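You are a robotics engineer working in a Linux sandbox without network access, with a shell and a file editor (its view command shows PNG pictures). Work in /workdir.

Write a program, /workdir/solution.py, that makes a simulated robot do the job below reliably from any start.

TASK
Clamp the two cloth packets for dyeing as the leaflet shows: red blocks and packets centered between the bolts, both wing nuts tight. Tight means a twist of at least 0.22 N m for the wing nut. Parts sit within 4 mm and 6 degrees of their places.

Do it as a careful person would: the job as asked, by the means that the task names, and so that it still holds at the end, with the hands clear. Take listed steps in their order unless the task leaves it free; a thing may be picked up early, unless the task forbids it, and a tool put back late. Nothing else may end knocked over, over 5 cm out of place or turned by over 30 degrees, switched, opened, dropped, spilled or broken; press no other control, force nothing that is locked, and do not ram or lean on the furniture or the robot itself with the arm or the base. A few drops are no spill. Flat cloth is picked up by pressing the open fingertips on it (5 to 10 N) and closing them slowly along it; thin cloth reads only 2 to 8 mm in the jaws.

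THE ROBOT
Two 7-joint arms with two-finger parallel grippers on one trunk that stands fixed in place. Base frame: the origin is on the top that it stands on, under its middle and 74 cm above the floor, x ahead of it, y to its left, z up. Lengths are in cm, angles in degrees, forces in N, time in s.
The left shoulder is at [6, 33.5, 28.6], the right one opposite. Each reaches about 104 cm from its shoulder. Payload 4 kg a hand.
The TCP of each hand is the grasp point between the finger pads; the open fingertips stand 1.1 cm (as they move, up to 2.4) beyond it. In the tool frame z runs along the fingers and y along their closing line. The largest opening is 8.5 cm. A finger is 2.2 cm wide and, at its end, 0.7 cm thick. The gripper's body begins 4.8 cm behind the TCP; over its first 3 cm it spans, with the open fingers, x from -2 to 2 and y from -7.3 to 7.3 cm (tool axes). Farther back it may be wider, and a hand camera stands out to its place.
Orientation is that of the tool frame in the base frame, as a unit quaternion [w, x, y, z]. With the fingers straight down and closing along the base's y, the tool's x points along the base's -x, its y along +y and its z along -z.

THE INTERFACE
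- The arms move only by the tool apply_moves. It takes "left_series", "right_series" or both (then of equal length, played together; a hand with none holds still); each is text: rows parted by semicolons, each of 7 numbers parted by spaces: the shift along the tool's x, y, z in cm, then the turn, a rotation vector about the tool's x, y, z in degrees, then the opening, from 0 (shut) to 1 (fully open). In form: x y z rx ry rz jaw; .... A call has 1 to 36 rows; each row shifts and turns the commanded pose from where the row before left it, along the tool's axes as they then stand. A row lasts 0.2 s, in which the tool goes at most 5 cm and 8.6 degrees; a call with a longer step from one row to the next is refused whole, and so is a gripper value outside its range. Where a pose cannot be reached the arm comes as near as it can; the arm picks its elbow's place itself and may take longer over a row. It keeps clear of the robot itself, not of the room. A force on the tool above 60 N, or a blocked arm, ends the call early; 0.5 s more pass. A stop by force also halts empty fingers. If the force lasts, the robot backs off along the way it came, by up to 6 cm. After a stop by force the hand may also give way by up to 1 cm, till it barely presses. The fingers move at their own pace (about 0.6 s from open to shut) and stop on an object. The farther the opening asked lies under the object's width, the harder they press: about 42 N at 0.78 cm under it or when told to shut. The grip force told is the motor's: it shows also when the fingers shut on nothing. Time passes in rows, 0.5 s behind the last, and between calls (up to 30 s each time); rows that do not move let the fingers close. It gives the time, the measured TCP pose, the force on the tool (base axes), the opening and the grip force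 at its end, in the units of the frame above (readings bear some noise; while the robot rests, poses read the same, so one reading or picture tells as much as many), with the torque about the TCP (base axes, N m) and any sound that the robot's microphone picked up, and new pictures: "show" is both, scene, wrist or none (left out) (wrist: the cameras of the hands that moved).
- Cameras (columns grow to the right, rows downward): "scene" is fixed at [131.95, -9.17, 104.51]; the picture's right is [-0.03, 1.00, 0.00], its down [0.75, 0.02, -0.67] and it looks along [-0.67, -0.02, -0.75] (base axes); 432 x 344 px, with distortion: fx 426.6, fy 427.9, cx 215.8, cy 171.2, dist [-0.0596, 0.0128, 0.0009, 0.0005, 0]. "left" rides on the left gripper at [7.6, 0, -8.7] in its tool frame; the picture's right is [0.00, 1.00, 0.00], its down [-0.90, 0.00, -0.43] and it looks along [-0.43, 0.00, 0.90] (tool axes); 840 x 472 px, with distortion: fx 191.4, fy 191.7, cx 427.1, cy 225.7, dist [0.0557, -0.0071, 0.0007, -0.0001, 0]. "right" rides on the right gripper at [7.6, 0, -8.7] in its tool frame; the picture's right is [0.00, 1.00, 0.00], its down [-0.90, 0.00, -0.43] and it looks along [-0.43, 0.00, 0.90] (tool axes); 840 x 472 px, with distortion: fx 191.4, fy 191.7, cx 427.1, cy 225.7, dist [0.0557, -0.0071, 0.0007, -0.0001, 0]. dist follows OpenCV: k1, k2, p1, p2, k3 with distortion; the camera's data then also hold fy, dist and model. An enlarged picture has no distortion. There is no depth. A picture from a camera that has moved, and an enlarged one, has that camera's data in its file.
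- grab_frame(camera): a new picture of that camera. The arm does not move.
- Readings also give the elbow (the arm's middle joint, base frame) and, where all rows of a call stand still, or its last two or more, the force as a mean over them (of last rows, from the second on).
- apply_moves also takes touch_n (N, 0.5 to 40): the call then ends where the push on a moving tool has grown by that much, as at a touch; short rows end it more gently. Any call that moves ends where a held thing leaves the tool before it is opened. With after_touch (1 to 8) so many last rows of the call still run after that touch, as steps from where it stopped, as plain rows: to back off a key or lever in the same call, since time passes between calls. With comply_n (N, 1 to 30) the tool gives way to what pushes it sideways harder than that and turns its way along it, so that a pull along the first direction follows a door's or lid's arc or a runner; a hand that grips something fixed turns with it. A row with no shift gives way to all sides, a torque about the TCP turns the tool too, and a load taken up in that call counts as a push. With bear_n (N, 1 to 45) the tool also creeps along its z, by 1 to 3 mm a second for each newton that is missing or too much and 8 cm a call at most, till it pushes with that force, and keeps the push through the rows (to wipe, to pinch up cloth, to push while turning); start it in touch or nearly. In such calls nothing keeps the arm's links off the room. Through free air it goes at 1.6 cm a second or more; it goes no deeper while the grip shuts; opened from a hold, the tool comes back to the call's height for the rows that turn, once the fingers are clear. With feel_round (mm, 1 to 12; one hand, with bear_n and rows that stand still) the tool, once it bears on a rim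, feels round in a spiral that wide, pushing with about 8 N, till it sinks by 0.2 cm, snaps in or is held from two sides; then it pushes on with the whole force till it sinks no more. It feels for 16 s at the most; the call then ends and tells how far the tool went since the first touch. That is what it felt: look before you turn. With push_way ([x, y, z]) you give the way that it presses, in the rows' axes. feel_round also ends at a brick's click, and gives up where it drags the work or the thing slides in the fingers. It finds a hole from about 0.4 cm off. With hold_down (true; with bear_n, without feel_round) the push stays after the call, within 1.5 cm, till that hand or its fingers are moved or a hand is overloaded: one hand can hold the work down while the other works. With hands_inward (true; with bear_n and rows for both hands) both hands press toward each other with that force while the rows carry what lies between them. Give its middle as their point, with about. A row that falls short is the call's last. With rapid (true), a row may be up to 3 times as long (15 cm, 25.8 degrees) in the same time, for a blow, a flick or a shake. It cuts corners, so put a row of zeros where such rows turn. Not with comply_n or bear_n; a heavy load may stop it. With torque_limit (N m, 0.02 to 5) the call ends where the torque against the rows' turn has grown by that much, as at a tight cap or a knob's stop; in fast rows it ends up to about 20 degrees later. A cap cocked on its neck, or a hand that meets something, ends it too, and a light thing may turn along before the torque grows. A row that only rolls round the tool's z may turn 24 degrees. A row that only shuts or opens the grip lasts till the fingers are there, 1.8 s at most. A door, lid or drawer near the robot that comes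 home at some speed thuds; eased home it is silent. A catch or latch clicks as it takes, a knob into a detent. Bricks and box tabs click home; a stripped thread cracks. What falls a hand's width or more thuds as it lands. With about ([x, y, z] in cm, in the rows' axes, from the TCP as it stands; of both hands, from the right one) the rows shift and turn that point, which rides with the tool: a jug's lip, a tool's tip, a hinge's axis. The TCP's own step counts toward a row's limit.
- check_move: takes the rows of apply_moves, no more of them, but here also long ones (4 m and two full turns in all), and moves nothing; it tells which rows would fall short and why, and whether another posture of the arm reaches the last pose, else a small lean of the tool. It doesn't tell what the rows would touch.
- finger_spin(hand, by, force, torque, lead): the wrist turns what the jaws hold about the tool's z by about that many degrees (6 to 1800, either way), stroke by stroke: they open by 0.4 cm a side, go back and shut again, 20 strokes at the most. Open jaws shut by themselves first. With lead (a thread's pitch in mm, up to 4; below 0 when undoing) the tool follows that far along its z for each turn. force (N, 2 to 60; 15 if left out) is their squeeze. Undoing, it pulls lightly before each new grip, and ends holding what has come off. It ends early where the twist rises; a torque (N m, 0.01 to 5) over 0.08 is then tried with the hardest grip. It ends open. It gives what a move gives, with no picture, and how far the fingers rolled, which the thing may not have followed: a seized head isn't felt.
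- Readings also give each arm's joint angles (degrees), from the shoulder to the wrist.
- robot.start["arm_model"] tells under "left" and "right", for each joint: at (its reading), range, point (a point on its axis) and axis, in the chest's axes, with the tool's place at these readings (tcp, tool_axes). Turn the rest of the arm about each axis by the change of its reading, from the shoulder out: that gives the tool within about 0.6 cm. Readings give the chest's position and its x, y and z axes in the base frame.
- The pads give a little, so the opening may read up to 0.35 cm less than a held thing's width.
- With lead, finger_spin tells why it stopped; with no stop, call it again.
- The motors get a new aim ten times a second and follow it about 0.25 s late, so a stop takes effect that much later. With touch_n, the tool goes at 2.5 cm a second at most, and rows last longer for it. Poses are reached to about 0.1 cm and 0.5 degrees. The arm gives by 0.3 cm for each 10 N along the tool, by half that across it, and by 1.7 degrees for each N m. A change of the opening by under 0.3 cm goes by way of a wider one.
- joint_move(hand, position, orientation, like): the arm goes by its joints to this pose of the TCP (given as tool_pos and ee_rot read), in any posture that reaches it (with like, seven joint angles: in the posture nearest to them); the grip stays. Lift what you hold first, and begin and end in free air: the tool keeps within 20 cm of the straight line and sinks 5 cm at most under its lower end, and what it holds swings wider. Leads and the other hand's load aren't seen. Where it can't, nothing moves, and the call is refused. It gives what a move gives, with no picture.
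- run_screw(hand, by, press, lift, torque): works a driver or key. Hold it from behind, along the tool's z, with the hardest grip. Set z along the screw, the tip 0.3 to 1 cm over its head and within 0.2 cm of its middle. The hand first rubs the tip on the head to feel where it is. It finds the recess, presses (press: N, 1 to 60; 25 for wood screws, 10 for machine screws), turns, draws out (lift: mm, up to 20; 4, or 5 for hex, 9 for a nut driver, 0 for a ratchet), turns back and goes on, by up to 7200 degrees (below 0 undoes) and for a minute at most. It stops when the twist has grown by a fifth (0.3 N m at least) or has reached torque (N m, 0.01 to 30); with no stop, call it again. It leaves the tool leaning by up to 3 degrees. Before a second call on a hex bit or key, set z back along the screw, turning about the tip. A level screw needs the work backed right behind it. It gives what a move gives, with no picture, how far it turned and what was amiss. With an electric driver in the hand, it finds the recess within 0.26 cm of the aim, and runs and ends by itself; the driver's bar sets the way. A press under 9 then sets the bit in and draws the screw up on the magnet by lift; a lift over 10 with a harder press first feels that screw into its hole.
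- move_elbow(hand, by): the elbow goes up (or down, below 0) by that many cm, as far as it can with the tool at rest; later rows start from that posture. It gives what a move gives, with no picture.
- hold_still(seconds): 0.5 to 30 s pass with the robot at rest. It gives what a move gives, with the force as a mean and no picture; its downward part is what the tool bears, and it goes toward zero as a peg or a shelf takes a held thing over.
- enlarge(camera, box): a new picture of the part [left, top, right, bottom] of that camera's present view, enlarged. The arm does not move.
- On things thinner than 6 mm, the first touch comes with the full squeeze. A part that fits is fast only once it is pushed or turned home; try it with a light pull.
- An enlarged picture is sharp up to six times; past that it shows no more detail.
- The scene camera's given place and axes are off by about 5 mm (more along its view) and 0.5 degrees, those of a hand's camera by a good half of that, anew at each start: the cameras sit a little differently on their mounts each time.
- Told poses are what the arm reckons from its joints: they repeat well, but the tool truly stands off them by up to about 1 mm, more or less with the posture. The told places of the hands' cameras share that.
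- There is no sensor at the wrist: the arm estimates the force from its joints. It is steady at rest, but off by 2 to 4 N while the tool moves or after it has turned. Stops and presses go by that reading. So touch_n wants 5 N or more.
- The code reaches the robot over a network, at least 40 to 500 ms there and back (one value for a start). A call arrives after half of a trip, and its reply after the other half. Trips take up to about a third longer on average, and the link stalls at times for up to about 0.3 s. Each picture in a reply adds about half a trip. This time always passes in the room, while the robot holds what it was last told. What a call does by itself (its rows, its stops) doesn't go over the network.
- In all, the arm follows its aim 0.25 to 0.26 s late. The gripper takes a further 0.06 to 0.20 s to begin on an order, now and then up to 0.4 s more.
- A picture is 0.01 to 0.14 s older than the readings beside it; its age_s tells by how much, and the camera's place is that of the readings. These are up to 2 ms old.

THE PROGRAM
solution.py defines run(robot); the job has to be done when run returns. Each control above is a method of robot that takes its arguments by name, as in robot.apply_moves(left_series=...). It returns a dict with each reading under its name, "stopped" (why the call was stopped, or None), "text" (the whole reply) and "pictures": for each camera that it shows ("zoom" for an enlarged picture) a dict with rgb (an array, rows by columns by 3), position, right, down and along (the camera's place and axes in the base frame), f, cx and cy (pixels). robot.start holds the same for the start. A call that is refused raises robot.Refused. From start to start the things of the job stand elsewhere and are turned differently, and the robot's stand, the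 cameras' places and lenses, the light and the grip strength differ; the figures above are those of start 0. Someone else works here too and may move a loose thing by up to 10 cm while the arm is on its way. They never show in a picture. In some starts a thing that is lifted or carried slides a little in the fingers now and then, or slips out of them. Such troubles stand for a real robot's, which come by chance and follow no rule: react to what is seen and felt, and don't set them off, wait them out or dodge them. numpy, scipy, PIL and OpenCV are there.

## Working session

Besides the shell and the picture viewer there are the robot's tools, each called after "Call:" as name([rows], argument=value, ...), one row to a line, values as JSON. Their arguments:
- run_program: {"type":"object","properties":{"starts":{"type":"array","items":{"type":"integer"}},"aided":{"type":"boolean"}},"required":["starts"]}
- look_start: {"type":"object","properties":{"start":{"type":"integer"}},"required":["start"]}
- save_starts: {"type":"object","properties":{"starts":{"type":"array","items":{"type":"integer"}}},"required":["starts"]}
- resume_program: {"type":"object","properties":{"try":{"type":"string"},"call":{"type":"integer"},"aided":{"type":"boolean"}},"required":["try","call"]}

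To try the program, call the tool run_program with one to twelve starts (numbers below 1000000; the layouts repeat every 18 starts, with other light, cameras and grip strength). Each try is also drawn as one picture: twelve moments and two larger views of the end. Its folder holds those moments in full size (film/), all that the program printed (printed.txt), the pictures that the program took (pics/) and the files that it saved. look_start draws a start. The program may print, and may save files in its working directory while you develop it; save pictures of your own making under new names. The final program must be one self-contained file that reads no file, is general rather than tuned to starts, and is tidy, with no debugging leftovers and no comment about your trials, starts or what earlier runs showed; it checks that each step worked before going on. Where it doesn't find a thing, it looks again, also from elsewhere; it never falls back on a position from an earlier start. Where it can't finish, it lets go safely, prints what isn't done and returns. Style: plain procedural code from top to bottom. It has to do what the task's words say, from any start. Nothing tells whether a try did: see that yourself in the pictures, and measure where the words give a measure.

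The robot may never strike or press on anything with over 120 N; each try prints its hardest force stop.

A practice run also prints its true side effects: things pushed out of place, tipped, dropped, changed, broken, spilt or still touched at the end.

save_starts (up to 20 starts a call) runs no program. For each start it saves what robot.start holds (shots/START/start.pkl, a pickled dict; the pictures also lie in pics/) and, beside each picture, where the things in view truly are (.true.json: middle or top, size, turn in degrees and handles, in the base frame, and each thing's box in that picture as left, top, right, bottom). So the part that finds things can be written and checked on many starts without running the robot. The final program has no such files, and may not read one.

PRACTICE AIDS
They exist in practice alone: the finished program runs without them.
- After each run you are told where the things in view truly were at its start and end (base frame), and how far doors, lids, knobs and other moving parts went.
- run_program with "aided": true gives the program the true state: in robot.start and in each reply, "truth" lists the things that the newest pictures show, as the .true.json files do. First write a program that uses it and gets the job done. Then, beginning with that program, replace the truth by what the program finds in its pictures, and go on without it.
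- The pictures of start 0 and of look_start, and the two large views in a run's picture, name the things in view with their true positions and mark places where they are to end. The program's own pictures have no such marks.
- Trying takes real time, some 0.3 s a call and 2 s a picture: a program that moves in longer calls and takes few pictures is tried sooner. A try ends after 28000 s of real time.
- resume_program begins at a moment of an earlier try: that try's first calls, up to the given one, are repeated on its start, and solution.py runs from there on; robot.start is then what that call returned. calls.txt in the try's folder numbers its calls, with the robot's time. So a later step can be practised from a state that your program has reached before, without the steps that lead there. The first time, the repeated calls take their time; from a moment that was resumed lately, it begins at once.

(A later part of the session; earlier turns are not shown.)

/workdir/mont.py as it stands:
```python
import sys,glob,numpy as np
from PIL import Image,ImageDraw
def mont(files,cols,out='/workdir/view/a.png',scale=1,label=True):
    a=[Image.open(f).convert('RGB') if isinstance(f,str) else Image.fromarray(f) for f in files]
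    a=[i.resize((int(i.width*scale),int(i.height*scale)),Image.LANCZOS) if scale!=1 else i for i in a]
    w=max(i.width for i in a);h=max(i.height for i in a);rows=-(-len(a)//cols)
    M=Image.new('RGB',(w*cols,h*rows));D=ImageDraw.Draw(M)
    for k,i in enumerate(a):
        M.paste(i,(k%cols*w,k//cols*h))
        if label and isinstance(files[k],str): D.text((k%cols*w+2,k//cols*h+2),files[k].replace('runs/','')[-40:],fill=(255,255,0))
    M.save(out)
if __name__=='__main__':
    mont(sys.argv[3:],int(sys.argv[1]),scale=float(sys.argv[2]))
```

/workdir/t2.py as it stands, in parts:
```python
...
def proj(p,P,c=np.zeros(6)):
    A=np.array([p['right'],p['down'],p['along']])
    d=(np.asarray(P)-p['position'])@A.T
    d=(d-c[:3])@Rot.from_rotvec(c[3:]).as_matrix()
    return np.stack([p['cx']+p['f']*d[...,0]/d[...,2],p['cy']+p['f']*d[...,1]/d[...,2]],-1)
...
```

```bash
cd /workdir && python3 mont.py 6 0.62 shots/{0,1,2,3,4,5,6,7,8,9,10,11,12,13,14,15,16,17}/pics/000_scene.png; cat dev/e3.py dev/e4.py | head -120; ls runs/014_start11 runs/005_start11; python3 -c "
import pickle
d=pickle.load(open('shots/0/start.pkl','rb'))
print(d.keys()); print({k:(v if k!='rgb' else v.shape) for k,v in d['pictures']['left'].items()}); print(d['arm_model'])"
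```

```text
def tip(w): return 2.42-5.7+np.sqrt(5.7**2-(w/2-.55)**2)
def near(h,p,psi):
    return min((psi,psi+180),key=lambda a:abs(wrap(a-outward(h,p))))
def precise(h,p,R):
    go(h,p,R)
    for k in range(2):
        e=np.array(p)-pose(h)[0]
        if np.abs(e[:2]).max()<.025: break
        go(h,S[h]['p']+e*[1,1,0])
def pick(h,t,w,psi,zt,name):
    c=np.array(t['centre']);R=down(psi)
    go(h,[c[0],c[1],17],R,jaw=(w+2)/8.5)
    precise(h,[c[0],c[1],6.5],R)
    go(h,S[h]['p']*[1,1,0]+[0,0,zt+tip(w)],step=1.5)
    go(h,jaw=max(0,(w-.9)/8.5),still=5)
    go(h,S[h]['p']*[1,1,0]+[0,0,17],step=3)
    zoom(h,[250,160,610,360],name+'_held')
def place(h,c,psi,zb,dz,w,name):
    R=down(psi);go(h,[c[0],c[1],17],R)
    precise(h,[c[0],c[1],zb+dz+.8],R)
    go(h,S[h]['p']-[0,0,1.5],step=.1,touch_n=6)
    log('expected',zb+dz)
    go(h,jaw=(w+1.5)/8.5,still=4)
    go(h,S[h]['p']*[1,1,0]+[0,0,17],step=3)
    zoom_at('scene',[c[0],c[1],8],35,name+'_put')
def run(robot):
    init(robot)
    B=things('clamp base')[0];c=np.array(B['centre']);yaw=B['yaw']
    W=things('steel washer');N=things('wing nut');bar=things('clamp bar')[0];K=things('resist block');P=things('cloth packet')
    go('left',[40,35,30],down(-90))
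    h='right';z=3.3
    for t,w,th,n in((K[0],4.6,1.3,'k0'),(P[0],5.2,1.6,'p0'),(P[1],5.2,1.6,'p1'),(K[1],4.6,1.3,'k1')):
        pick(h,t,w,near(h,c,t['yaw']) if n[0]=='p' else 0,1.35,n)
        place(h,c,near(h,c,yaw),z,.25+tip(w),w,n);z+=th
    go(h,[45,-35,25],down(0))
    h='left';off=np.array([-.08,-.05,0]);c=c+off
    pick(h,bar,4,near(h,c,bar['yaw']),1.4,'bar')
    go(h,[c[0],c[1],17],down(-90));precise(h,[c[0],c[1],11.8+.3+tip(4)+.5],down(-90))
    zoom(h,[330,80,530,200],'bar_over')
    snap(h,'bar_over_full')
def tip(w): return 2.42-5.7+np.sqrt(5.7**2-(w/2-.55)**2)
def near(h,p,psi):
    return min((psi,psi+180),key=lambda a:abs(wrap(a-outward(h,p))))
def precise(h,p,R):
    go(h,p,R)
    for k in range(4):
        e=np.array(p)-pose(h)[0]
        if np.abs(e[:2]).max()<.035: break
        go(h,S[h]['p']+e*[.8,.8,0])
def pick(h,c,w,psi,zt,name):
    R=down(psi)
    go(h,[c[0],c[1],17],R,jaw=(w+1.5)/8.5)
    precise(h,[c[0],c[1],6.5],R)
    go(h,S[h]['p']*[1,1,0]+[0,0,zt+tip(w)],step=1.5)
    go(h,jaw=max(0,(w-.9)/8.5),still=5)
    go(h,S[h]['p']*[1,1,0]+[0,0,17],step=3)
    zoom(h,[360,225,500,305],name+'_held')
def run(robot):
    init(robot);h='left';off=np.array([-.08,-.05,0]);c=np.array([46.5,0,0])+off
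    S[h].update(p=np.array([46.52,0,14.83]),R=down(-90),jaw=3.1/8.5)
    precise(h,[c[0],c[1],14.5],down(-90))
    go(h,S[h]['p']-[0,0,3.6],step=.1,touch_n=8);log('expected',9.1+.3+tip(4))
    go(h,jaw=5.5/8.5,still=4);go(h,S[h]['p']*[1,1,0]+[0,0,17],step=3)
    zoom_at('scene',[c[0],c[1],8],35,'bar_put')
    for k,(w,s) in enumerate((([58.5,20,0],1),([50.5,20,0],-1))):
        pick(h,np.array(w)+off,2.4,0,1.6,'w%d'%k)
        b=c+[0,8*s,0];go(h,b+[0,0,17]);precise(h,b+[0,0,11.8+.4+.3+tip(2.4)],down(0))
        zoom(h,[360,225,500,305],'w%d_over'%k)
        go(h,S[h]['p']-[0,0,1.9],step=.08,touch_n=6);log('expected',10.7+tip(2.4))
        zoom(h,[360,225,500,305],'w%d_down'%k)
        go(h,jaw=3.4/8.5,still=4);go(h,S[h]['p']*[1,1,0]+[0,0,17],step=3)
        zoom_at(h,b+[0,0,11],40,'w%d_put'%k)
    pick(h,np.array([58.5,28,0])+off,1.6,-70,1.45,'n0')
    b=c+[0,8,0];go(h,b+[0,0,17],down(0));precise(h,b+[0,0,11.8+.4+.35+tip(1.6)],down(0))
    zoom(h,[360,225,500,305],'n0_over')
    go(h,S[h]['p']-[0,0,1.2],step=.08,touch_n=6);log('expected',11.8+.35+tip(1.6))
    zoom(h,[360,225,500,305],'n0_down')
runs/005_start11:
bolt_obl.pkl
bolt_obl.png
bolt_top.pkl
bolt_top.png
cal0.pkl
cal0.png
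cal1.pkl
cal1.png
cal2.pkl
cal2.png
cal3.pkl
cal3.png
calls.txt
film
film.png
hole_top.pkl
hole_top.png
log.txt
nut_obl.pkl
nut_obl.png
nut_top.pkl
nut_top.png
pics
printed.txt
solution.py
washer_obl.pkl
washer_obl.png
washer_top.pkl
washer_top.png

runs/014_start11:
calls.txt
film
film.png
log.txt
pics
printed.txt
solution.py
dict_keys(['stopped', 'text', 't', 'left_tool_pos', 'left_ee_rot', 'left_force', 'left_wrist_torque', 'left_grip_width', 'left_gripper_force', 'left_joint angles', 'left_elbow', 'right_tool_pos', 'right_ee_rot', 'right_force', 'right_wrist_torque', 'right_grip_width', 'right_gripper_force', 'right_joint angles', 'right_elbow', 'chest position', 'chest axes', 'pictures', 'arm_model'])
{'position': array([36.34, 13.53, 36.54]), 'right': array([1.9e-03, 1.0e+00, 5.0e-04]), 'down': array([ 0.9038, -0.0018,  0.428 ]), 'along': array([ 4.280e-01, -4.000e-04, -9.038e-01]), 'f': 191.4, 'cx': 427.1, 'cy': 225.7, 'fy': 191.7, 'dist': array([ 0.0557, -0.0071,  0.0007, -0.0001,  0.    ]), 'model': 'radial', 'age_s': 0.042, 'rgb': (472, 840, 3)}
{'left': {'at': [-0.67, 22.31, -39.55, 89.72, 14.61, 73.29, 139.05], 'range': [[-175.0, 175.0], [-126.0, 126.0], [-175.0, 175.0], [2.0, 145.0], [-175.0, 175.0], [-117.0, 117.0], [-175.0, 175.0]], 'point': [[6.0, 33.0, -12.83], [5.99, 33.54, 0.0], [13.97, 34.27, 19.47], [21.59, 33.87, 39.08], [36.28, 20.27, 33.23], [43.92, 13.6, 30.18], [43.9, 13.59, 13.44]], 'axis': [[0.0, 0.0, -1.0], [-0.0117, 0.9999, 0.0], [0.3795, 0.0045, 0.9252], [0.5801, 0.7779, -0.2417], [0.7226, -0.6284, -0.2881], [0.6561, 0.7546, -0.0002], [-0.0005, 0.0002, -1.0]], 'slides': [False, False, False, False, False, False, False], 'tcp': [43.89, 13.6, -0.77], 'tool_axes': [[-1.0, 0.0011, 0.0005], [0.0011, 1.0, 0.0002], [-0.0005, 0.0002, -1.0]]}, 'right':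 {'at': [-39.27, 28.71, -74.46, 82.74, 27.53, 88.85, 146.29], 'range': [[-175.0, 175.0], [-126.0, 126.0], [-175.0, 175.0], [2.0, 145.0], [-175.0, 175.0], [-117.0, 117.0], [-175.0, 175.0]], 'point': [[6.0, -33.0, -12.83], [5.66, -33.42, 0.0], [13.08, -40.31, 18.46], [20.59, -46.23, 37.2], [37.63, -34.21, 37.15], [46.44, -28.33, 36.97], [46.47, -28.28, 20.22]], 'axis': [[0.0, 0.0, 1.0], [0.633, 0.7741, 0.0], [-0.3718, 0.304, -0.8771], [-0.4846, 0.7423, 0.4628], [-0.8324, -0.5539, 0.0168], [-0.5539, 0.8326, 0.0008], [-0.0023, -0.0024, 1.0]], 'slides': [False, False, False, False, False, False, False], 'tcp': [46.5, -28.24, 6.02], 'tool_axes': [[-1.0, 0.0013, -0.0023], [0.0013, 1.0, 0.0024], [0.0023, 0.0024, -1.0]]}}
```

View /workdir/view/a.png

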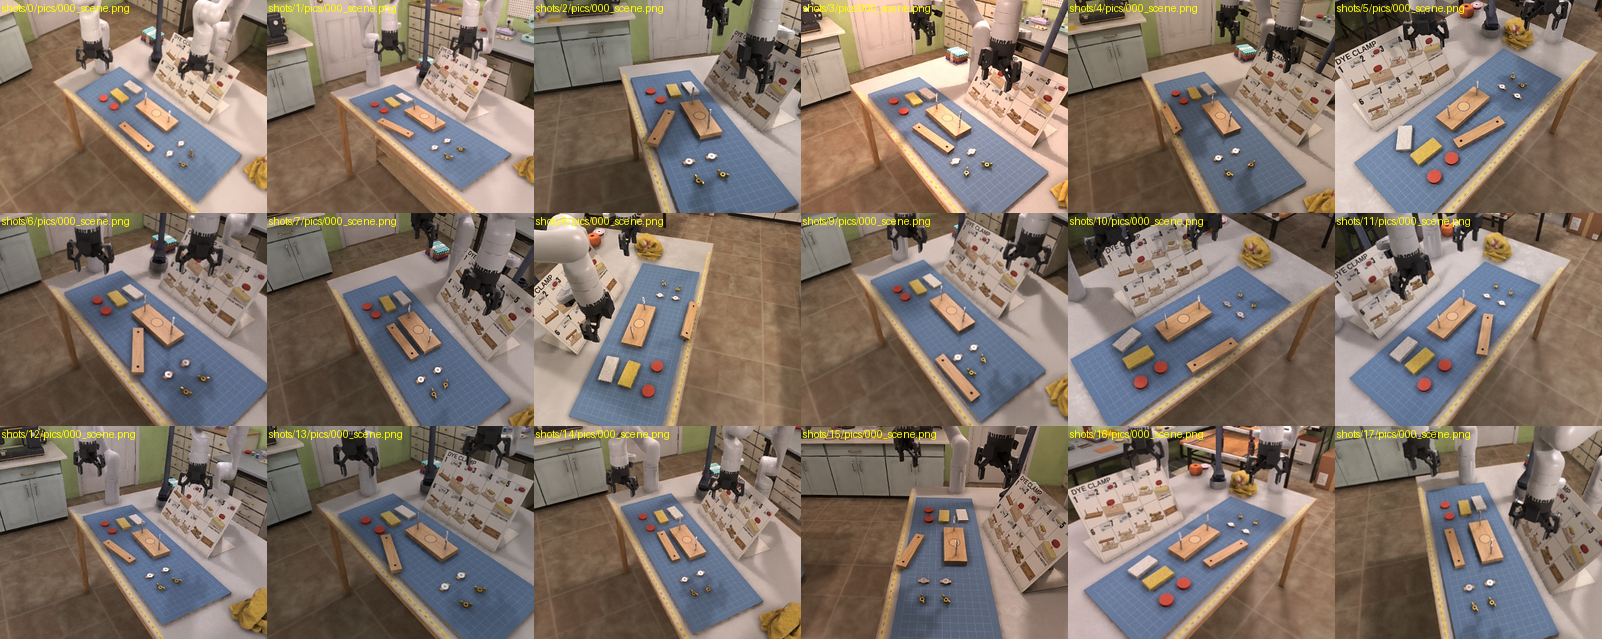

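```bash
cd /workdir && ls runs/006_start11/*.png runs/008_start11/*.png; python3 mont.py 3 0.62 runs/006_start11/{k0_held,p0_held,p1_held,bar_held}.png runs/008_start11/{w0_held,w0_over,n0_held,n0_over}.png runs/005_start11/{nut_top,nut_obl,washer_obl,cal0}.png
```

```text
runs/006_start11/bar_held.png
runs/006_start11/bar_over.png
runs/006_start11/bar_over_full.png
runs/006_start11/film.png
runs/006_start11/k0_held.png
runs/006_start11/k0_put.png
runs/006_start11/k1_held.png
runs/006_start11/k1_put.png
runs/006_start11/p0_held.png
runs/006_start11/p0_put.png
runs/006_start11/p1_held.png
runs/006_start11/p1_put.png
runs/008_start11/bar_put.png
runs/008_start11/film.png
runs/008_start11/n0_down.png
runs/008_start11/n0_held.png
runs/008_start11/n0_over.png
runs/008_start11/w0_down.png
runs/008_start11/w0_held.png
runs/008_start11/w0_over.png
runs/008_start11/w0_put.png
runs/008_start11/w1_down.png
runs/008_start11/w1_held.png
runs/008_start11/w1_over.png
runs/008_start11/w1_put.png
```

View /workdir/view/a.png

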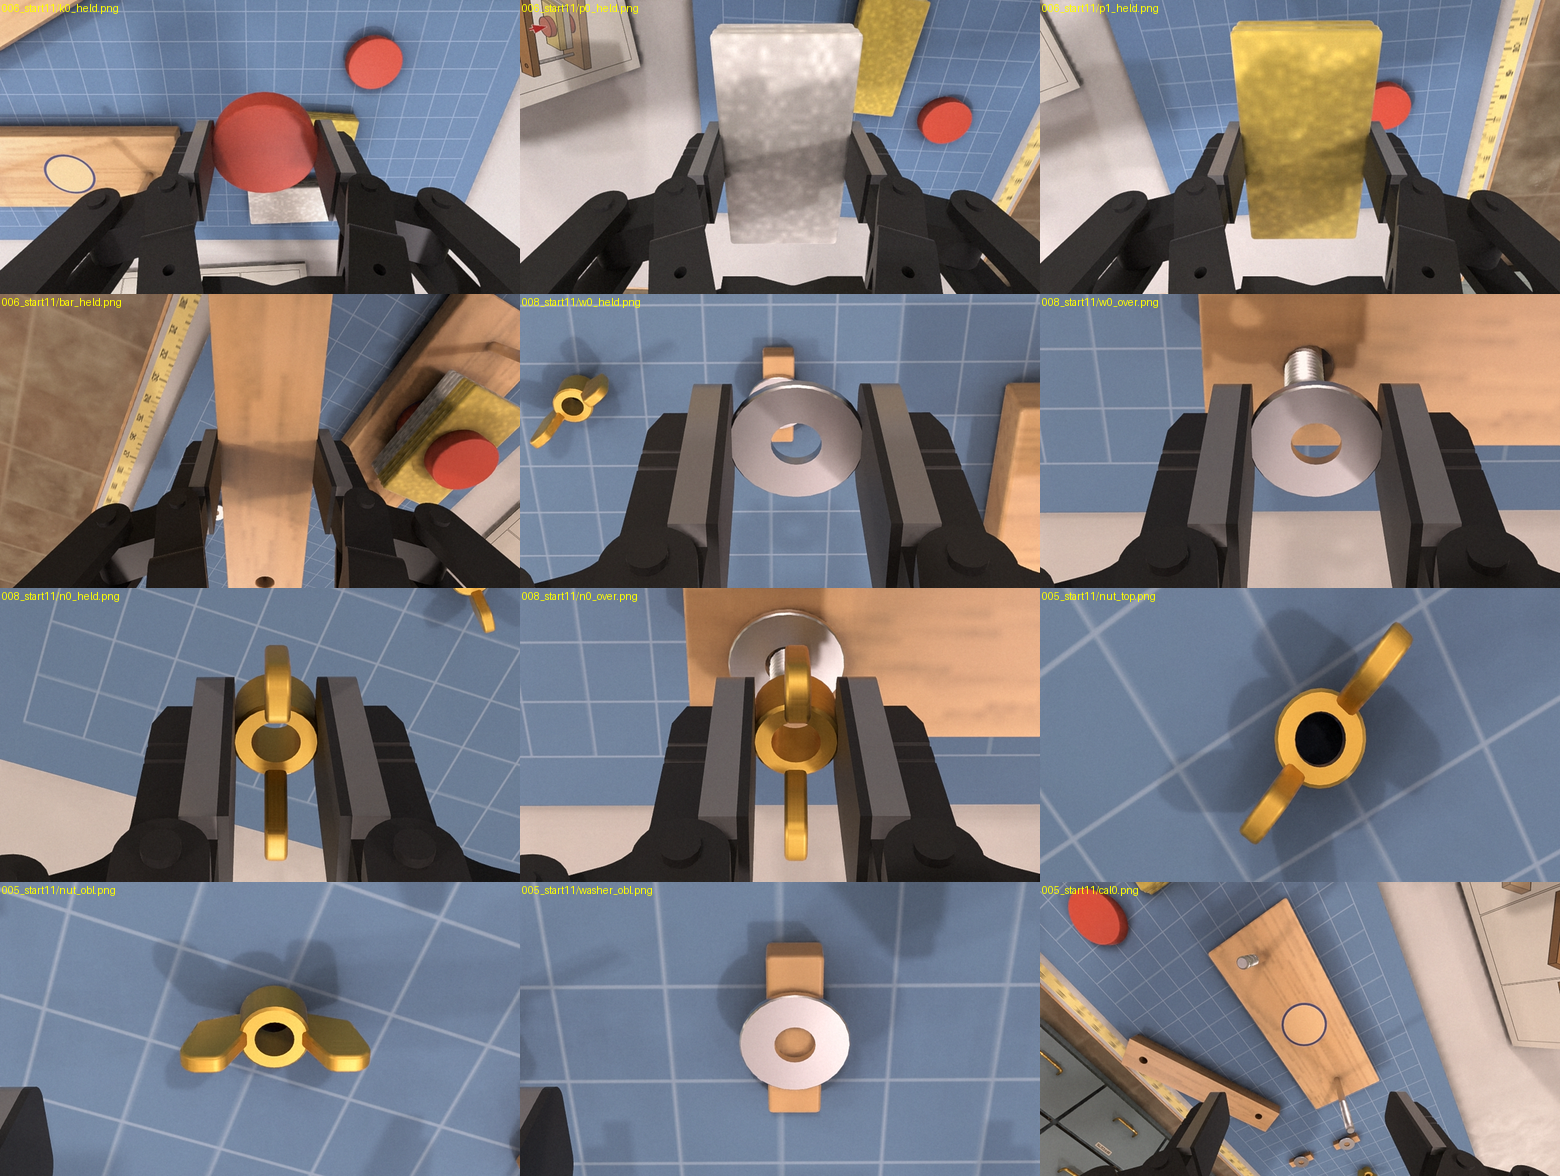

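```bash
cd /workdir && cat > lst2.py <<'E'
import json,pickle,numpy as np
for i in list(range(18))+[200,201,202]:
    T=json.load(open(f'shots/{i}/pics/000_scene.true.json'))['things']
    d=pickle.load(open(f'shots/{i}/start.pkl','rb'))
    L=np.array(d['arm_model']['left']['point'][1][:2]);R=np.array(d['arm_model']['right']['point'][1][:2])
    g=lambda n:[t for t in T if t['name']==n]
    B=g('clamp base')[0];a=np.radians(B['yaw']);u=np.array([np.cos(a),np.sin(a)]);c=np.array(B['centre'][:2])
    f=lambda p:'%.0f/%.0f'%(np.linalg.norm(p[:2]-L),np.linalg.norm(p[:2]-R))
    print(i,'base',B['centre'],B['yaw'],B['foot_top_z'],'bolts',f(c+8*u),f(c-8*u),*[n.split()[-1]+' '+' '.join(f(np.array(t['centre'])) for t in g(n)) for n in('resist block','cloth packet','clamp bar','steel washer','wing nut')],'L',np.round(d['left_tool_pos']),'R',np.round(d['right_tool_pos']),d['chest position'])
print(sorted({t['name'] for t in T}))
E
python3 lst2.py; cat runs/014_start11/calls.txt | tail -5; cat runs/014_start11/printed.txt | tail -20; sed -n 1,60p runs/014_start11/log.txt | cut -c1-260
```

```text
0 base [43.5, -1.1, 6.4] 45.0 [1.1, 11.8] bolts 52/58 51/42 block 65/34 68/28 packet 51/27 60/28 bar 68/56 washer 67/71 59/70 nut 70/79 63/77 L [44. 14. 28.] R [ 46. -28.  35.] [0.02, 0.0, 28.59]
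1 base [47.0, 2.5, 6.4] 45.0 [1.1, 11.8] bolts 53/63 51/47 block 64/39 67/31 packet 49/31 57/32 bar 68/56 washer 69/76 61/75 nut 72/84 65/83 L [42. 20. 34.] R [ 43. -15.  31.] [0.01, 0.0, 28.56]
2 base [51.5, -5.0, 6.4] 90.0 [1.1, 11.8] bolts 55/58 65/50 block 79/58 87/60 packet 74/41 79/49 bar 72/68 washer 60/75 53/69 nut 58/81 51/75 L [44. 12. 26.] R [ 42. -19.  33.] [-0.01, 0.0, 28.58]
3 base [46.5, -10.0, 6.4] 90.0 [1.1, 11.8] bolts 54/52 65/44 block 81/54 89/54 packet 75/36 80/44 bar 65/60 washer 57/68 50/62 nut 55/73 47/68 L [45. 11. 31.] R [ 45. -30.  33.] [-0.01, -0.01, 28.57]
4 base [51.5, -5.0, 6.4] 90.0 [1.1, 11.8] bolts 55/59 65/50 block 81/58 88/58 packet 73/41 78/50 bar 83/69 washer 60/75 53/69 nut 58/81 48/74 L [37.  8. 34.] R [ 42. -20.  34.] [0.0, -0.02, 28.57]
5 base [54.1, -16.6, 6.4] 135.0 [1.1, 11.8] bolts 61/48 77/55 block 89/71 97/77 packet 94/61 92/67 bar 74/64 washer 50/58 49/50 nut 44/56 41/50 L [45. 10. 32.] R [ 47. -28.  27.] [0.01, -0.01, 28.58]
6 base [47.0, 2.5, 6.4] 45.0 [1.1, 11.8] bolts 53/63 51/47 block 64/39 65/31 packet 49/32 57/32 bar 66/63 washer 69/76 61/75 nut 72/84 65/83 L [44. 14. 26.] R [ 50. -20.  27.] [-0.01, 0.01, 28.61]
7 base [51.5, -5.0, 6.4] 90.0 [1.1, 11.8] bolts 55/59 65/50 block 81/59 88/59 packet 74/41 79/50 bar 66/62 washer 60/75 53/69 nut 58/80 52/75 L [44. 13. 31.] R [ 40. -22.  35.] [-0.01, 0.02, 28.57]
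8 base [51.5, -5.0, 6.4] 90.0 [1.1, 11.8] bolts 55/59 65/50 block 81/60 88/58 packet 74/41 79/50 bar 73/77 washer 60/75 53/69 nut 59/79 51/75 L [43. 15. 28.] R [ 48. -25.  27.] [0.01, 0.01, 28.58]
9 base [47.0, 2.5, 6.4] 45.0 [1.1, 11.8] bolts 53/63 51/47 block 65/37 67/31 packet 49/32 57/32 bar 76/83 washer 69/76 61/75 nut 72/84 65/81 L [48. 26. 30.] R [ 43. -16.  30.] [0.0, 0.01, 28.57]
10 base [51.5, -5.0, 6.4] 90.0 [1.1, 11.8] bolts 55/59 65/50 block 81/59 88/58 packet 72/40 79/50 bar 76/71 washer 60/75 53/69 nut 58/81 51/75 L [44. 12. 28.] R [ 41. -21.  34.] [0.01, -0.01, 28.59]
11 base [46.5, 0.0, 6.4] 90.0 [1.1, 11.8] bolts 48/58 58/48 block 74/54 81/52 packet 67/37 72/45 bar 65/66 washer 54/75 47/70 nut 53/81 45/76 L [43. 16. 28.] R [ 44. -14.  27.] [0.0, 0.0, 28.59]
12 base [47.0, 2.5, 6.4] 45.0 [1.1, 11.8] bolts 53/63 51/47 block 64/39 67/32 packet 49/32 57/32 bar 68/57 washer 69/76 61/75 nut 72/84 65/83 L [41. 20. 29.] R [ 47. -27.  35.] [0.0, -0.01, 28.59]
13 base [47.0, 2.5, 6.4] 45.0 [1.1, 11.8] bolts 53/63 51/47 block 64/39 68/31 packet 49/32 57/32 bar 67/54 washer 69/76 61/75 nut 73/85 65/83 L [42. 18. 33.] R [ 49. -24.  31.] [-0.0, 0.01, 28.58]
14 base [47.0, 2.5, 6.4] 45.0 [1.1, 11.8] bolts 53/63 51/47 block 64/41 67/32 packet 49/32 57/32 bar 61/55 washer 69/76 61/75 nut 72/84 67/84 L [43. 17. 29.] R [ 51. -27.  27.] [0.0, -0.01, 28.59]
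15 base [47.0, 2.5, 6.4] 45.0 [1.1, 11.8] bolts 53/63 51/47 block 64/39 67/32 packet 49/32 57/34 bar 70/62 washer 69/76 61/75 nut 72/84 65/83 L [44. 14. 35.] R [ 48. -26.  31.] [-0.0, -0.01, 28.58]
16 base [54.1, -16.6, 6.4] 135.0 [1.1, 11.8] bolts 61/48 77/55 block 89/71 98/77 packet 93/61 92/67 bar 68/63 washer 50/58 49/50 nut 43/58 41/50 L [54.  9. 28.] R [ 42. -34.  30.] [0.02, 0.0, 28.59]
17 base [43.5, -1.1, 6.4] 45.0 [1.1, 11.8] bolts 52/58 51/42 block 65/34 68/27 packet 52/25 58/28 bar 65/52 washer 67/71 59/70 nut 70/79 64/78 L [51. 18. 26.] R [ 48. -26.  31.] [0.01, 0.0, 28.57]
200 base [51.5, -5.0, 6.4] 90.0 [1.1, 11.8] bolts 55/59 65/50 block 79/58 87/60 packet 74/41 79/50 bar 72/68 washer 60/75 53/69 nut 58/81 51/75 L [44. 14. 34.] R [ 48. -26.  35.] [-0.01, 0.0, 28.58]
201 base [46.5, -10.0, 6.4] 90.0 [1.1, 11.8] bolts 54/52 65/44 block 81/54 89/53 packet 75/36 80/44 bar 65/60 washer 57/68 50/62 nut 55/73 47/68 L [45. 10. 30.] R [ 41. -20.  36.] [-0.01, 0.01, 28.57]
202 base [51.5, -5.0, 6.4] 90.0 [1.1, 11.8] bolts 55/59 65/50 block 81/58 88/58 packet 74/41 79/50 bar 83/70 washer 60/75 53/69 nut 58/81 49/74 L [44. 13. 28.] R [ 45. -30.  35.] [-0.0, -0.01, 28.59]
['clamp bar', 'clamp base', 'clamp leaflet', 'cloth packet', 'project board', 'resist block', 'steel washer', 'wing nut']
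310 507.2 s hold_still
311 508.6 s apply_moves
312 509.7 s hold_still
313 510.7 s hold_still
314 511.8 s hold_still
go left [46.52 -8.25 17.5 ] -> [46.49 -8.3  17.42] dR [-0.27  0.64 -0.18] F [0.6, 1.1, -0.8] T [-0.2, 0.17, -0.05] w 5.45 0.0 J7 -75.6 t 434.4 None
go left [46.52 -8.25 13.86] -> [46.49 -8.32 13.85] dR [-0.3   0.75  0.07] F [0.5, -0.1, 0.3] T [-0.15, 0.12, -0.11] w 5.45 0.0 J7 -75.6 t 436.1 None
turn0 438.5 [46.44, -8.23, 13.84] psi 7 F [-6.8, 7.9, 18.8] Tz -0.02 w 1.44 40.8 J7 -58.3  [(9.9, -89.0, 1), (11.9, 75.0, 0), (12.0, -150.0, 0), (6.4, 91.0, 0)] []
turn0 439.6 [46.46, -8.21, 13.82] psi -13 F [-7.2, 7.4, 21.3] Tz 0.02 w 1.44 41.1 J7 -40.8  [(9.9, -89.0, 0), (11.9, 75.0, 0), (12.0, -170.0, 0), (6.4, 91.0, 0)] []
turn0 440.7 [46.47, -8.24, 13.81] psi -33 F [-7.3, 9.4, 21.9] Tz -0.17 w 1.44 41.2 J7 -23.6  [(9.9, -89.0, 0), (12.0, 76.0, 0), (12.0, 169.0, 0), (6.5, 91.0, 0)] []
turn0 441.8 [46.58, -8.26, 13.59] psi -53 F [-3.5, 6.3, 16.7] Tz -0.06 w 1.44 40.5 J7 -5.7  [(9.9, -89.0, 0), (11.9, 76.0, 0), (12.0, 150.0, 0), (6.4, 91.0, 0)] []
turn0 442.9 [46.58, -8.28, 13.56] psi -73 F [-3.9, 7.2, 19.0] Tz -0.03 w 1.44 40.7 J7 11.6  [(9.9, -89.0, 0), (11.9, 76.0, 0), (12.0, 130.0, 0), (6.4, 91.0, 0)] []
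turn0 444.0 [46.58, -8.29, 13.54] psi -93 F [-3.4, 6.3, 21.9] Tz 0.0 w 1.44 40.8 J7 29.2  [(9.9, -89.0, 0), (11.9, 76.0, 0), (12.0, 110.0, 0), (6.4, 91.0, 0)] []
turn0 445.1 [46.57, -8.3, 13.52] psi -113 F [-3.8, 7.0, 21.8] Tz -0.02 w 1.44 40.3 J7 46.9  [(9.9, -89.0, 0), (11.9, 76.0, 0), (12.0, 90.0, 0), (6.4, 91.0, 0)] []
turn0 446.2 [46.56, -8.3, 13.51] psi -133 F [-1.3, 5.9, 19.2] Tz 0.16 w 1.44 40.4 J7 64.2  [(9.9, -89.0, 0), (11.9, 76.0, 0), (12.0, 70.0, 0), (6.4, 91.0, 0)] []
turn0 447.3 [46.56, -8.3, 13.48] psi -153 F [-1.5, 5.5, 19.6] Tz 0.1 w 1.44 41.1 J7 82.2  [(9.9, -89.0, 0), (11.9, 76.0, 0), (12.0, 50.0, 0), (6.4, 91.0, 0)] []
turn1 453.3 [46.69, -8.39, 13.36] psi 8 F [-2.0, 3.1, 21.0] Tz 0.03 w 1.44 40.3 J7 -25.7  [(9.9, -88.0, 0), (11.9, 77.0, 0), (12.0, 31.0, 0), (6.4, 92.0, 0)] []
turn1 454.4 [46.7, -8.38, 13.35] psi -12 F [-2.1, 2.9, 18.8] Tz 0.07 w 1.44 40.8 J7 -8.2  [(9.9, -88.0, 0), (11.9, 77.0, 0), (12.0, 11.0, 0), (6.4, 92.0, 0)] []
turn1 455.5 [46.69, -8.38, 13.34] psi -32 F [-2.1, 3.9, 20.3] Tz 0.15 w 1.44 41.0 J7 9.0  [(9.9, -88.0, 0), (11.9, 77.0, 0), (12.0, -9.0, 0), (6.4, 92.0, 0)] []
turn1 456.6 [46.69, -8.38, 13.33] psi -52 F [-1.9, 3.9, 19.5] Tz 0.26 w 1.44 40.5 J7 26.2  [(9.9, -88.0, 0), (11.9, 77.0, 0), (12.0, -29.0, 0), (6.4, 92.0, 0)] []
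turn1 457.6 [46.7, -8.38, 13.32] psi -72 F [-0.7, 2.9, 21.5] Tz 0.18 w 1.44 40.8 J7 43.6  [(9.9, -88.0, 0), (11.9, 77.0, 0), (12.0, -49.0, 0), (6.4, 92.0, 0)] []
turn1 458.7 [46.7, -8.39, 13.32] psi -92 F [1.9, 4.4, 19.3] Tz 0.27 w 1.44 40.9 J7 60.3  [(9.9, -88.0, 0), (11.9, 77.0, 0), (11.9, -68.0, 0), (6.4, 91.0, 0)] []
turn1 459.8 [46.69, -8.38, 13.31] psi -112 F [2.2, 2.3, 20.8] Tz 0.28 w 1.44 40.8 J7 77.2  [(9.9, -88.0, 0), (11.9, 76.0, 0), (11.9, -88.0, 0), (6.4, 91.0, 0)] []
turn1 460.9 [46.68, -8.39, 13.3] psi -132 F [1.1, 1.2, 20.3] Tz 0.58 w 1.48 40.9 J7 93.6  [(9.9, -88.0, 0), (11.9, 76.0, 0), (11.9, -106.0, 0), (6.4, 91.0, 0)] []
open 465.5 [46.71, -8.34, 13.28] psi -132 F [3.8, -0.8, 2.1] Tz 0.01 w 2.56 0.1 J7 94.1  [(9.9, -89.0, 0), (11.9, 76.0, 0), (11.9, -107.0, 0), (6.4, 91.0, 0)] []
held [0.47, 0.38, 0.33] free [0.07, 0.03, 0.03]
go left [46.22  7.45 17.5 ] -> [46.1   7.43 17.44] dR [-0.61  0.46 -0.23] F [1.1, -0.8, -0.9] T [0.03, 0.21, -0.06] w 5.48 0.0 J7 -52.1 t 476.2 None
go left [46.22  7.45 13.66] -> [46.21  7.48 13.56] dR [-0.56  0.62 -0.13] F [1.2, -1.0, 0.5] T [0.04, 0.25, -0.07] w 5.48 0.1 J7 -49.1 t 477.3 None
turn0 479.8 [46.22, 7.52, 13.54] psi 35 F [-4.5, 4.6, 18.3] Tz 0.63 w 1.52 41.0 J7 -33.3  [(9.9, -89.0, 0), (11.9, 60.0, 0), (11.9, -107.0, 0), (6.4, 91.0, 0)] []
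open 484.4 [46.23, 7.53, 13.52] psi 34 F [0.9, -0.5, -0.8] Tz -0.04 w 2.56 0.1 J7 -33.2  [(9.9, -89.0, 0), (11.9, 59.0, 0), (11.9, -107.0, 0), (6.4, 91.0, 0)] []
held [0.55, 0.48, 0.44] free [-0.05, -0.07, -0.08]
go left [46.62 -8.55 17.5 ] -> [46.54 -8.41 17.44] dR [-0.35  0.47  0.2 ] F [0.7, -1.2, -0.5] T [0.14, 0.23, 0.16] w 5.48 0.0 J7 -68.4 t 491.2 None
go left [46.62 -8.55 13.66] -> [46.61 -8.59 13.64] dR [-0.35  0.47  0.2 ] F [0.3, -0.9, 0.5] T [0.13, 0.06, 0.01] w 5.48 0.1 J7 -67.3 t 492.9 None
turn0 495.3 [46.74, -8.35, 13.56] psi 31 F [-4.8, 5.1, 19.2] Tz 0.4 w 1.48 41.0 J7 -50.2  [(9.9, -93.0, 0), (11.9, 54.0, 0), (11.9, -124.0, 0), (6.4, 87.0, 0)] []
turn0 496.4 [46.93, -8.3, 13.47] psi 11 F [-3.8, 4.7, 16.2] Tz 0.73 w 1.52 40.8 J7 -33.2  [(9.9, -101.0, 0), (11.9, 46.0, 0), (11.9, -142.0, 0), (6.4, 78.0, 0)] []
turn0 497.5 [46.98, -8.92, 13.41] psi -8 F [0.0, -3.8, 19.9] Tz 0.86 w 1.59 40.6 J7 -16.0  [(9.9, -120.0, 0), (11.9, 28.0, 0), (11.9, -160.0, 0), (6.4, 60.0, 0)] []
turn0 498.6 [46.89, -8.91, 13.3] psi -28 F [-0.2, -2.9, 18.7] Tz 0.87 w 1.64 40.7 J7 1.3  [(9.9, -139.0, 0), (11.9, 9.0, 0), (11.9, -179.0, 0), (6.4, 41.0, 0)] []
turn0 499.7 [46.98, -8.89, 13.3] psi -48 F [-0.7, -2.4, 18.2] Tz 0.9 w 1.59 41.1 J7 18.5  [(9.9, -159.0, 0), (11.9, -12.0, 0), (11.9, 160.0, 0), (6.4, 20.0, 0)] []
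turn0 500.8 [46.84, -9.02, 13.3] psi -68 F [-0.8, -2.1, 21.8] Tz 1.0 w 1.59 40.9 J7 35.4  [(9.9, -179.0, 0), (11.9, -31.0, 0), (11.9, 140.0, 0), (6.4, 1.0, 0)] []
turn0 501.8 [46.82, -9.03, 13.3] psi -88 F [-2.7, -2.9, 20.3] Tz 1.07 w 1.59 40.4 J7 52.6  [(9.9, 160.0, 0), (11.9, -52.0, 0), (11.9, 120.0, 0), (6.4, -20.0, 0)] []
turn0 502.9 [46.8, -8.97, 13.29] psi -108 F [0.2, -2.5, 20.2] Tz 1.26 w 1.56 41.0 J7 69.6  [(9.9, 141.0, 0), (11.9, -72.0, 0), (11.9, 100.0, 0), (6.4, -40.0, 0)] []
turn0 504.0 [46.82, -8.92, 13.29] psi -129 F [1.7, -2.7, 19.8] Tz 0.71 w 1.56 41.5 J7 86.7  [(9.9, 119.0, 0), (11.9, -93.0, 0), (11.9, 79.0, 0), (6.4, -61.0, 0)] []
open 508.6 [46.82, -8.91, 13.28] psi -129 F [3.2, -1.6, 1.7] Tz 0.09 w 2.6 0.0 J7 86.7  [(9.9, 119.0, 0), (11.9, -94.0, 0), (11.9, 79.0, 0), (6.4, -61.0, 0)] []
held [0.7, 0.68, 0.69] free [0.11, 0.1, 0.13]
```

```bash
cd /workdir && ls runs/008_start11/pics | head -30; cat runs/008_start11/pics/$(ls runs/008_start11/pics | grep zoom | grep json | head -1); echo; head -12 runs/008_start11/calls.txt; head -30 runs/008_start11/log.txt | cut -c1-250; df -h /workdir | tail -1; nproc; python3 - <<'E'
import json
for n in ('left','scene'):
    print(open(f'/workdir/start0/pics/000_{n}.json').read())
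print(json.load(open('/workdir/shots/4/pics/000_scene.true.json')))
E
```

```text
094_scene.json
094_scene.png
095_left.json
095_left.png
096_right.json
096_right.png
103_zoom.json
103_zoom.png
110_zoom.json
110_zoom.png
116_zoom.json
116_zoom.png
118_zoom.json
118_zoom.png
122_zoom.json
122_zoom.png
131_zoom.json
131_zoom.png
138_zoom.json
138_zoom.png
141_zoom.json
141_zoom.png
145_zoom.json
145_zoom.png
156_zoom.json
156_zoom.png
160_zoom.json
160_zoom.png
162_zoom.json
162_zoom.png
{"position": [91.52, -48.37, 76.11], "right": [0.8008, 0.599, 0.0], "down": [0.4489, -0.6002, -0.662], "along": [-0.3965, 0.5301, -0.7495], "f": 1849.1, "cx": 357.4, "cy": 250.8, "age_s": 0.026}
1 3.0 s apply_moves
2 8.2 s apply_moves
3 9.3 s apply_moves
4 10.5 s apply_moves
5 12.9 s apply_moves
6 14.4 s apply_moves
7 14.5 s enlarge
8 17.9 s apply_moves
9 19.1 s apply_moves
10 19.9 s apply_moves
11 20.6 s apply_moves
12 23.8 s apply_moves
go left [46.42 -0.05 14.5 ] -> [46.35 -0.11 14.51] dR [0.32 0.   0.16] F [-3.4, 0.9, -3.6] T [0.14, -0.58, -0.21] w 4.0 40.4 J7 38.9 t 112.0 None
go left [46.48 -0.   14.5 ] -> [ 4.645e+01 -4.000e-02  1.454e+01] dR [0.32 0.   0.16] F [-4.8, 1.9, -5.4] T [0.02, -0.73, -0.15] w 4.0 40.1 J7 39.0 t 112.8 None
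go left [46.48 -0.   10.9 ] -> [46.52 -0.08 11.78] dR [0.32 0.   0.16] F [1.3, -2.2, 2.3] T [0.3, 0.14, -0.17] w 4.0 40.3 J7 38.3 t 120.0 stopped in row 33 (left hand): the force on the tool changed by as much as was asked; the commanded pose now lie
t: 120.0
left_tool_pos: [46.52, -0.08, 11.78]
left_ee_rot: [0.002, -0.706, 0.708, -0.002]
left_force: [1.3, -2.2, 2.3]
left_wrist_torque: [0.3, 0.14, -0.17]
left_grip_width: 4.0
left_gripper_force: 40.3
left_joint angles: [27.5, 41.3, -19.8, 85.9, 16.0, 55.4, 38.3]
left_elbow: [30.69, 20.81, 60.3]
right_tool_pos: [44.92, -35.04, 25.02]
right_ee_rot: [0.001, 1.0, -0.002, 0.002]
right_force: [1.1, 1.7, 0.6]
right_wrist_torque: [-0.37, 0.13, 0.0]
right_grip_width: 6.16
right_gripper_force: 0.0
right_joint angles: [1.9, 14.2, 6.3, 101.0, -1.6, 64.6, 4.7]
right_elbow: [16.39, -33.21, 69.4]
left joints allow a turn about the tool's z of: [170.0, -270.0]
chest position: [0.0, 0.0, 28.59]
chest axes: [[1.0, 0.0, 0.0], [0.0, 1.0, 0.0], [0.0, 0.0, 1.0]]
stopped in row 33 (left hand): the force on the tool changed by as much as was asked; the commanded pose now lies on the row's line, as far along as the tool got
expected 11.632485827646182
go left [46.52 -0.08 11.78] -> [46.51 -0.08 11.76] dR [0. 0. 0.] F [0.9, -1.8, 0.5] T [0.24, 0.1, -0.17] w 5.52 0.0 J7 38.3 t 121.8 None
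go left [46.52 -0.08 17.  ] -> [46.47 -0.06 16.94] dR [-0.08  0.08 -0.  ] F [0.4, -1.6, -1.1] T [0.32, 0.2, -0.23] w 5.52 0.0 J7 39.6 t 122.7 None
bar_put 4.89 times; it has an f, cx and cy of its own 1849.1 357.4 250.8 (343, 432, 3)
go left [58.42 19.95 17.  ] -> [58.36 20.01 16.87] dR [-0.34 -0.34  0.23] F [-1.1, -1.7, -0.9] T [0.37, -0.13, -0.17] w 3.92 0.0 J7 -12.0 t 125.9 None
go left [58.42 19.95  6.5 ] -> [58.39 19.93  6.34] dR [-0.34 -0.23  0.34] F [-0.3, -1.5, -0.3] T [0.31, -0.02, -0.06] w 3.92 0.1 J7 -11.7 t 127.1 None
/dev/vda        252G  1.8G   80G   3% /
2
{"position": [36.34, 13.53, 36.54], "right": [0.0019, 1.0, 0.0005], "down": [0.9038, -0.0018, 0.428], "along": [0.428, -0.0004, -0.9038], "f": 191.4, "cx": 427.1, "cy": 225.7, "fy": 191.7, "dist": [0.0557, -0.0071, 0.0007, -0.0001, 0], "model": "radial", "age_s": 0.042}
{"position": [131.95, -9.17, 104.51], "right": [-0.0328, 0.9995, 0.0], "down": [0.746, 0.0245, -0.6656], "along": [-0.6652, -0.0218, -0.7464], "f": 426.6, "cx": 215.8, "cy": 171.2, "fy": 427.9, "dist": [-0.0596, 0.0128, 0.0009, 0.0005, 0], "model": "radial", "age_s": 0.037}
{'time_s': 0.0, 'things': [{'name': 'resist block', 'centre': [62.6, -24.4, 1.8], 'size': [4.6, 4.6, 1.3], 'yaw': 45.0, 'tilt': 0, 'foot_top_z': [1.1, 2.4], 'box': [179, 158, 194, 170]}, {'name': 'cloth packet', 'centre': [46.5, -28.0, 1.9], 'size': [10.4, 5.2, 1.6], 'yaw': 93.0, 'tilt': 0, 'foot_top_z': [1.1, 2.7], 'box': [213, 134, 241, 156]}, {'name': 'cloth packet', 'centre': [55.0, -28.0, 1.9], 'size': [10.4, 5.2, 1.6], 'yaw': 86.0, 'tilt': 0, 'foot_top_z': [1.1, 2.7], 'box': [192, 140, 217, 164]}, {'name': 'resist block', 'centre': [64.0, -32.5, 1.8], 'size': [4.6, 4.6, 1.3], 'yaw': 90.0, 'tilt': 0, 'foot_top_z': [1.1, 2.4], 'box': [167, 145, 181, 157]}, {'name':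 'clamp bar', 'centre': [72.8, -15.3, 1.6], 'size': [20.4, 4.0, 1.6], 'yaw': 91.0, 'tilt': 24, 'foot_top_z': [0.0, 3.3], 'box': [149, 166, 186, 218]}, {'name': 'steel washer', 'centre': [63.5, 15.0, 2.0], 'size': [2.4, 2.4, 0.2], 'yaw': 90.0, 'tilt': 0, 'foot_top_z': [1.9, 2.1], 'box': [238, 251, 248, 259]}, {'name': 'steel washer', 'centre': [55.5, 15.0, 2.0], 'size': [2.4, 2.4, 0.2], 'yaw': 90.0, 'tilt': 0, 'foot_top_z': [1.9, 2.1], 'box': [266, 240, 276, 247]}, {'name': 'wing nut', 'centre': [63.5, 23.0, 2.2], 'size': [4.0, 1.6, 2.1], 'yaw': 110.0, 'tilt': 0, 'foot_top_z': [1.1, 3.2], 'box': [253, 273, 268, 287]}, {'name': 'wing nut', 'centre': [53.6, 23.3, 2.2], 'size': [4.0, 1.6, 2.1], 'yaw': 9.0, 'tilt': 0, 'foot_top_z': [1.1, 3.2], 'box': [291, 259, 303, 271]}, {'name': 'clamp leaflet', 'centre': [23.2, 1.5, 13.3], 'size': [42.0, 19.3, 26.5], 'yaw': 98.0, 'tilt': 0, 'foot_top_z': [0.0, 26.5], 'box': [268, 73, 436, 238]}, {'name': 'clamp base', 'centre': [51.5, -5.0, 6.4], 'size': [22.0, 9.0, 10.7], 'yaw': 90.0, 'tilt': 0, 'foot_top_z': [1.1, 11.8], 'box': [217, 148, 280, 221]}, {'name': 'project board', 'centre': [55.5, -5.0, 1.0], 'size': [86.0, 33.0, 1.9], 'yaw': 90.0, 'tilt': 0, 'foot_top_z': [0.0, 1.9], 'box': [139, 116, 386, 348]}]}
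```

```bash
cd /workdir && cat > t5.py <<'E'
from t2 import *
c=np.load('c11.npy')
p=L('nut_obl');q=L('nut_top')
print(p['position'],p['tool'],p['f'],q['position'],q['f'])
# vertical slice through the wing plane, and top orthos
def plane(p,C,e1,e2,half,res):
    g=np.arange(-half,half,res);X,Y=np.meshgrid(g,-g)
    uv=proj(p,np.array(C)+X[...,None]*e1+Y[...,None]*e2,c).astype('f4')
    im=cv2.remap(p['rgb'],uv[...,0],uv[...,1],cv2.INTER_CUBIC)
    n=int(round(.5/res))
    im[::n,::5]=255;im[::5,::n]=255
    return im
a=np.radians(110);u=np.array([np.cos(a),np.sin(a),0]);v=np.array([-u[1],u[0],0]);z=np.array([0,0,1.])
C=np.array([58.42,27.95,0])
s=np.sign((p['position']-C)@v)
ims=[plane(p,C+z*2.1+v*s*.18,u,z,2.5,.008),plane(q,C+z*2.2,u,v,2.5,.008),plane(q,C+z*3.0,u,v,2.5,.008)]
mont.mont(ims,3)
E
python3 t5.py
```

```text
[65.6  30.43 14.95] (array([58.51, 27.92,  6.21]), array([[ 0.93880257,  0.34445411,  0.0010491 ],
       [ 0.34445411, -0.93878458, -0.00590493],
       [-0.0010491 ,  0.00590493, -0.99998202]])) 1081.3 [58.39 27.86 15.01] 1084.1
```

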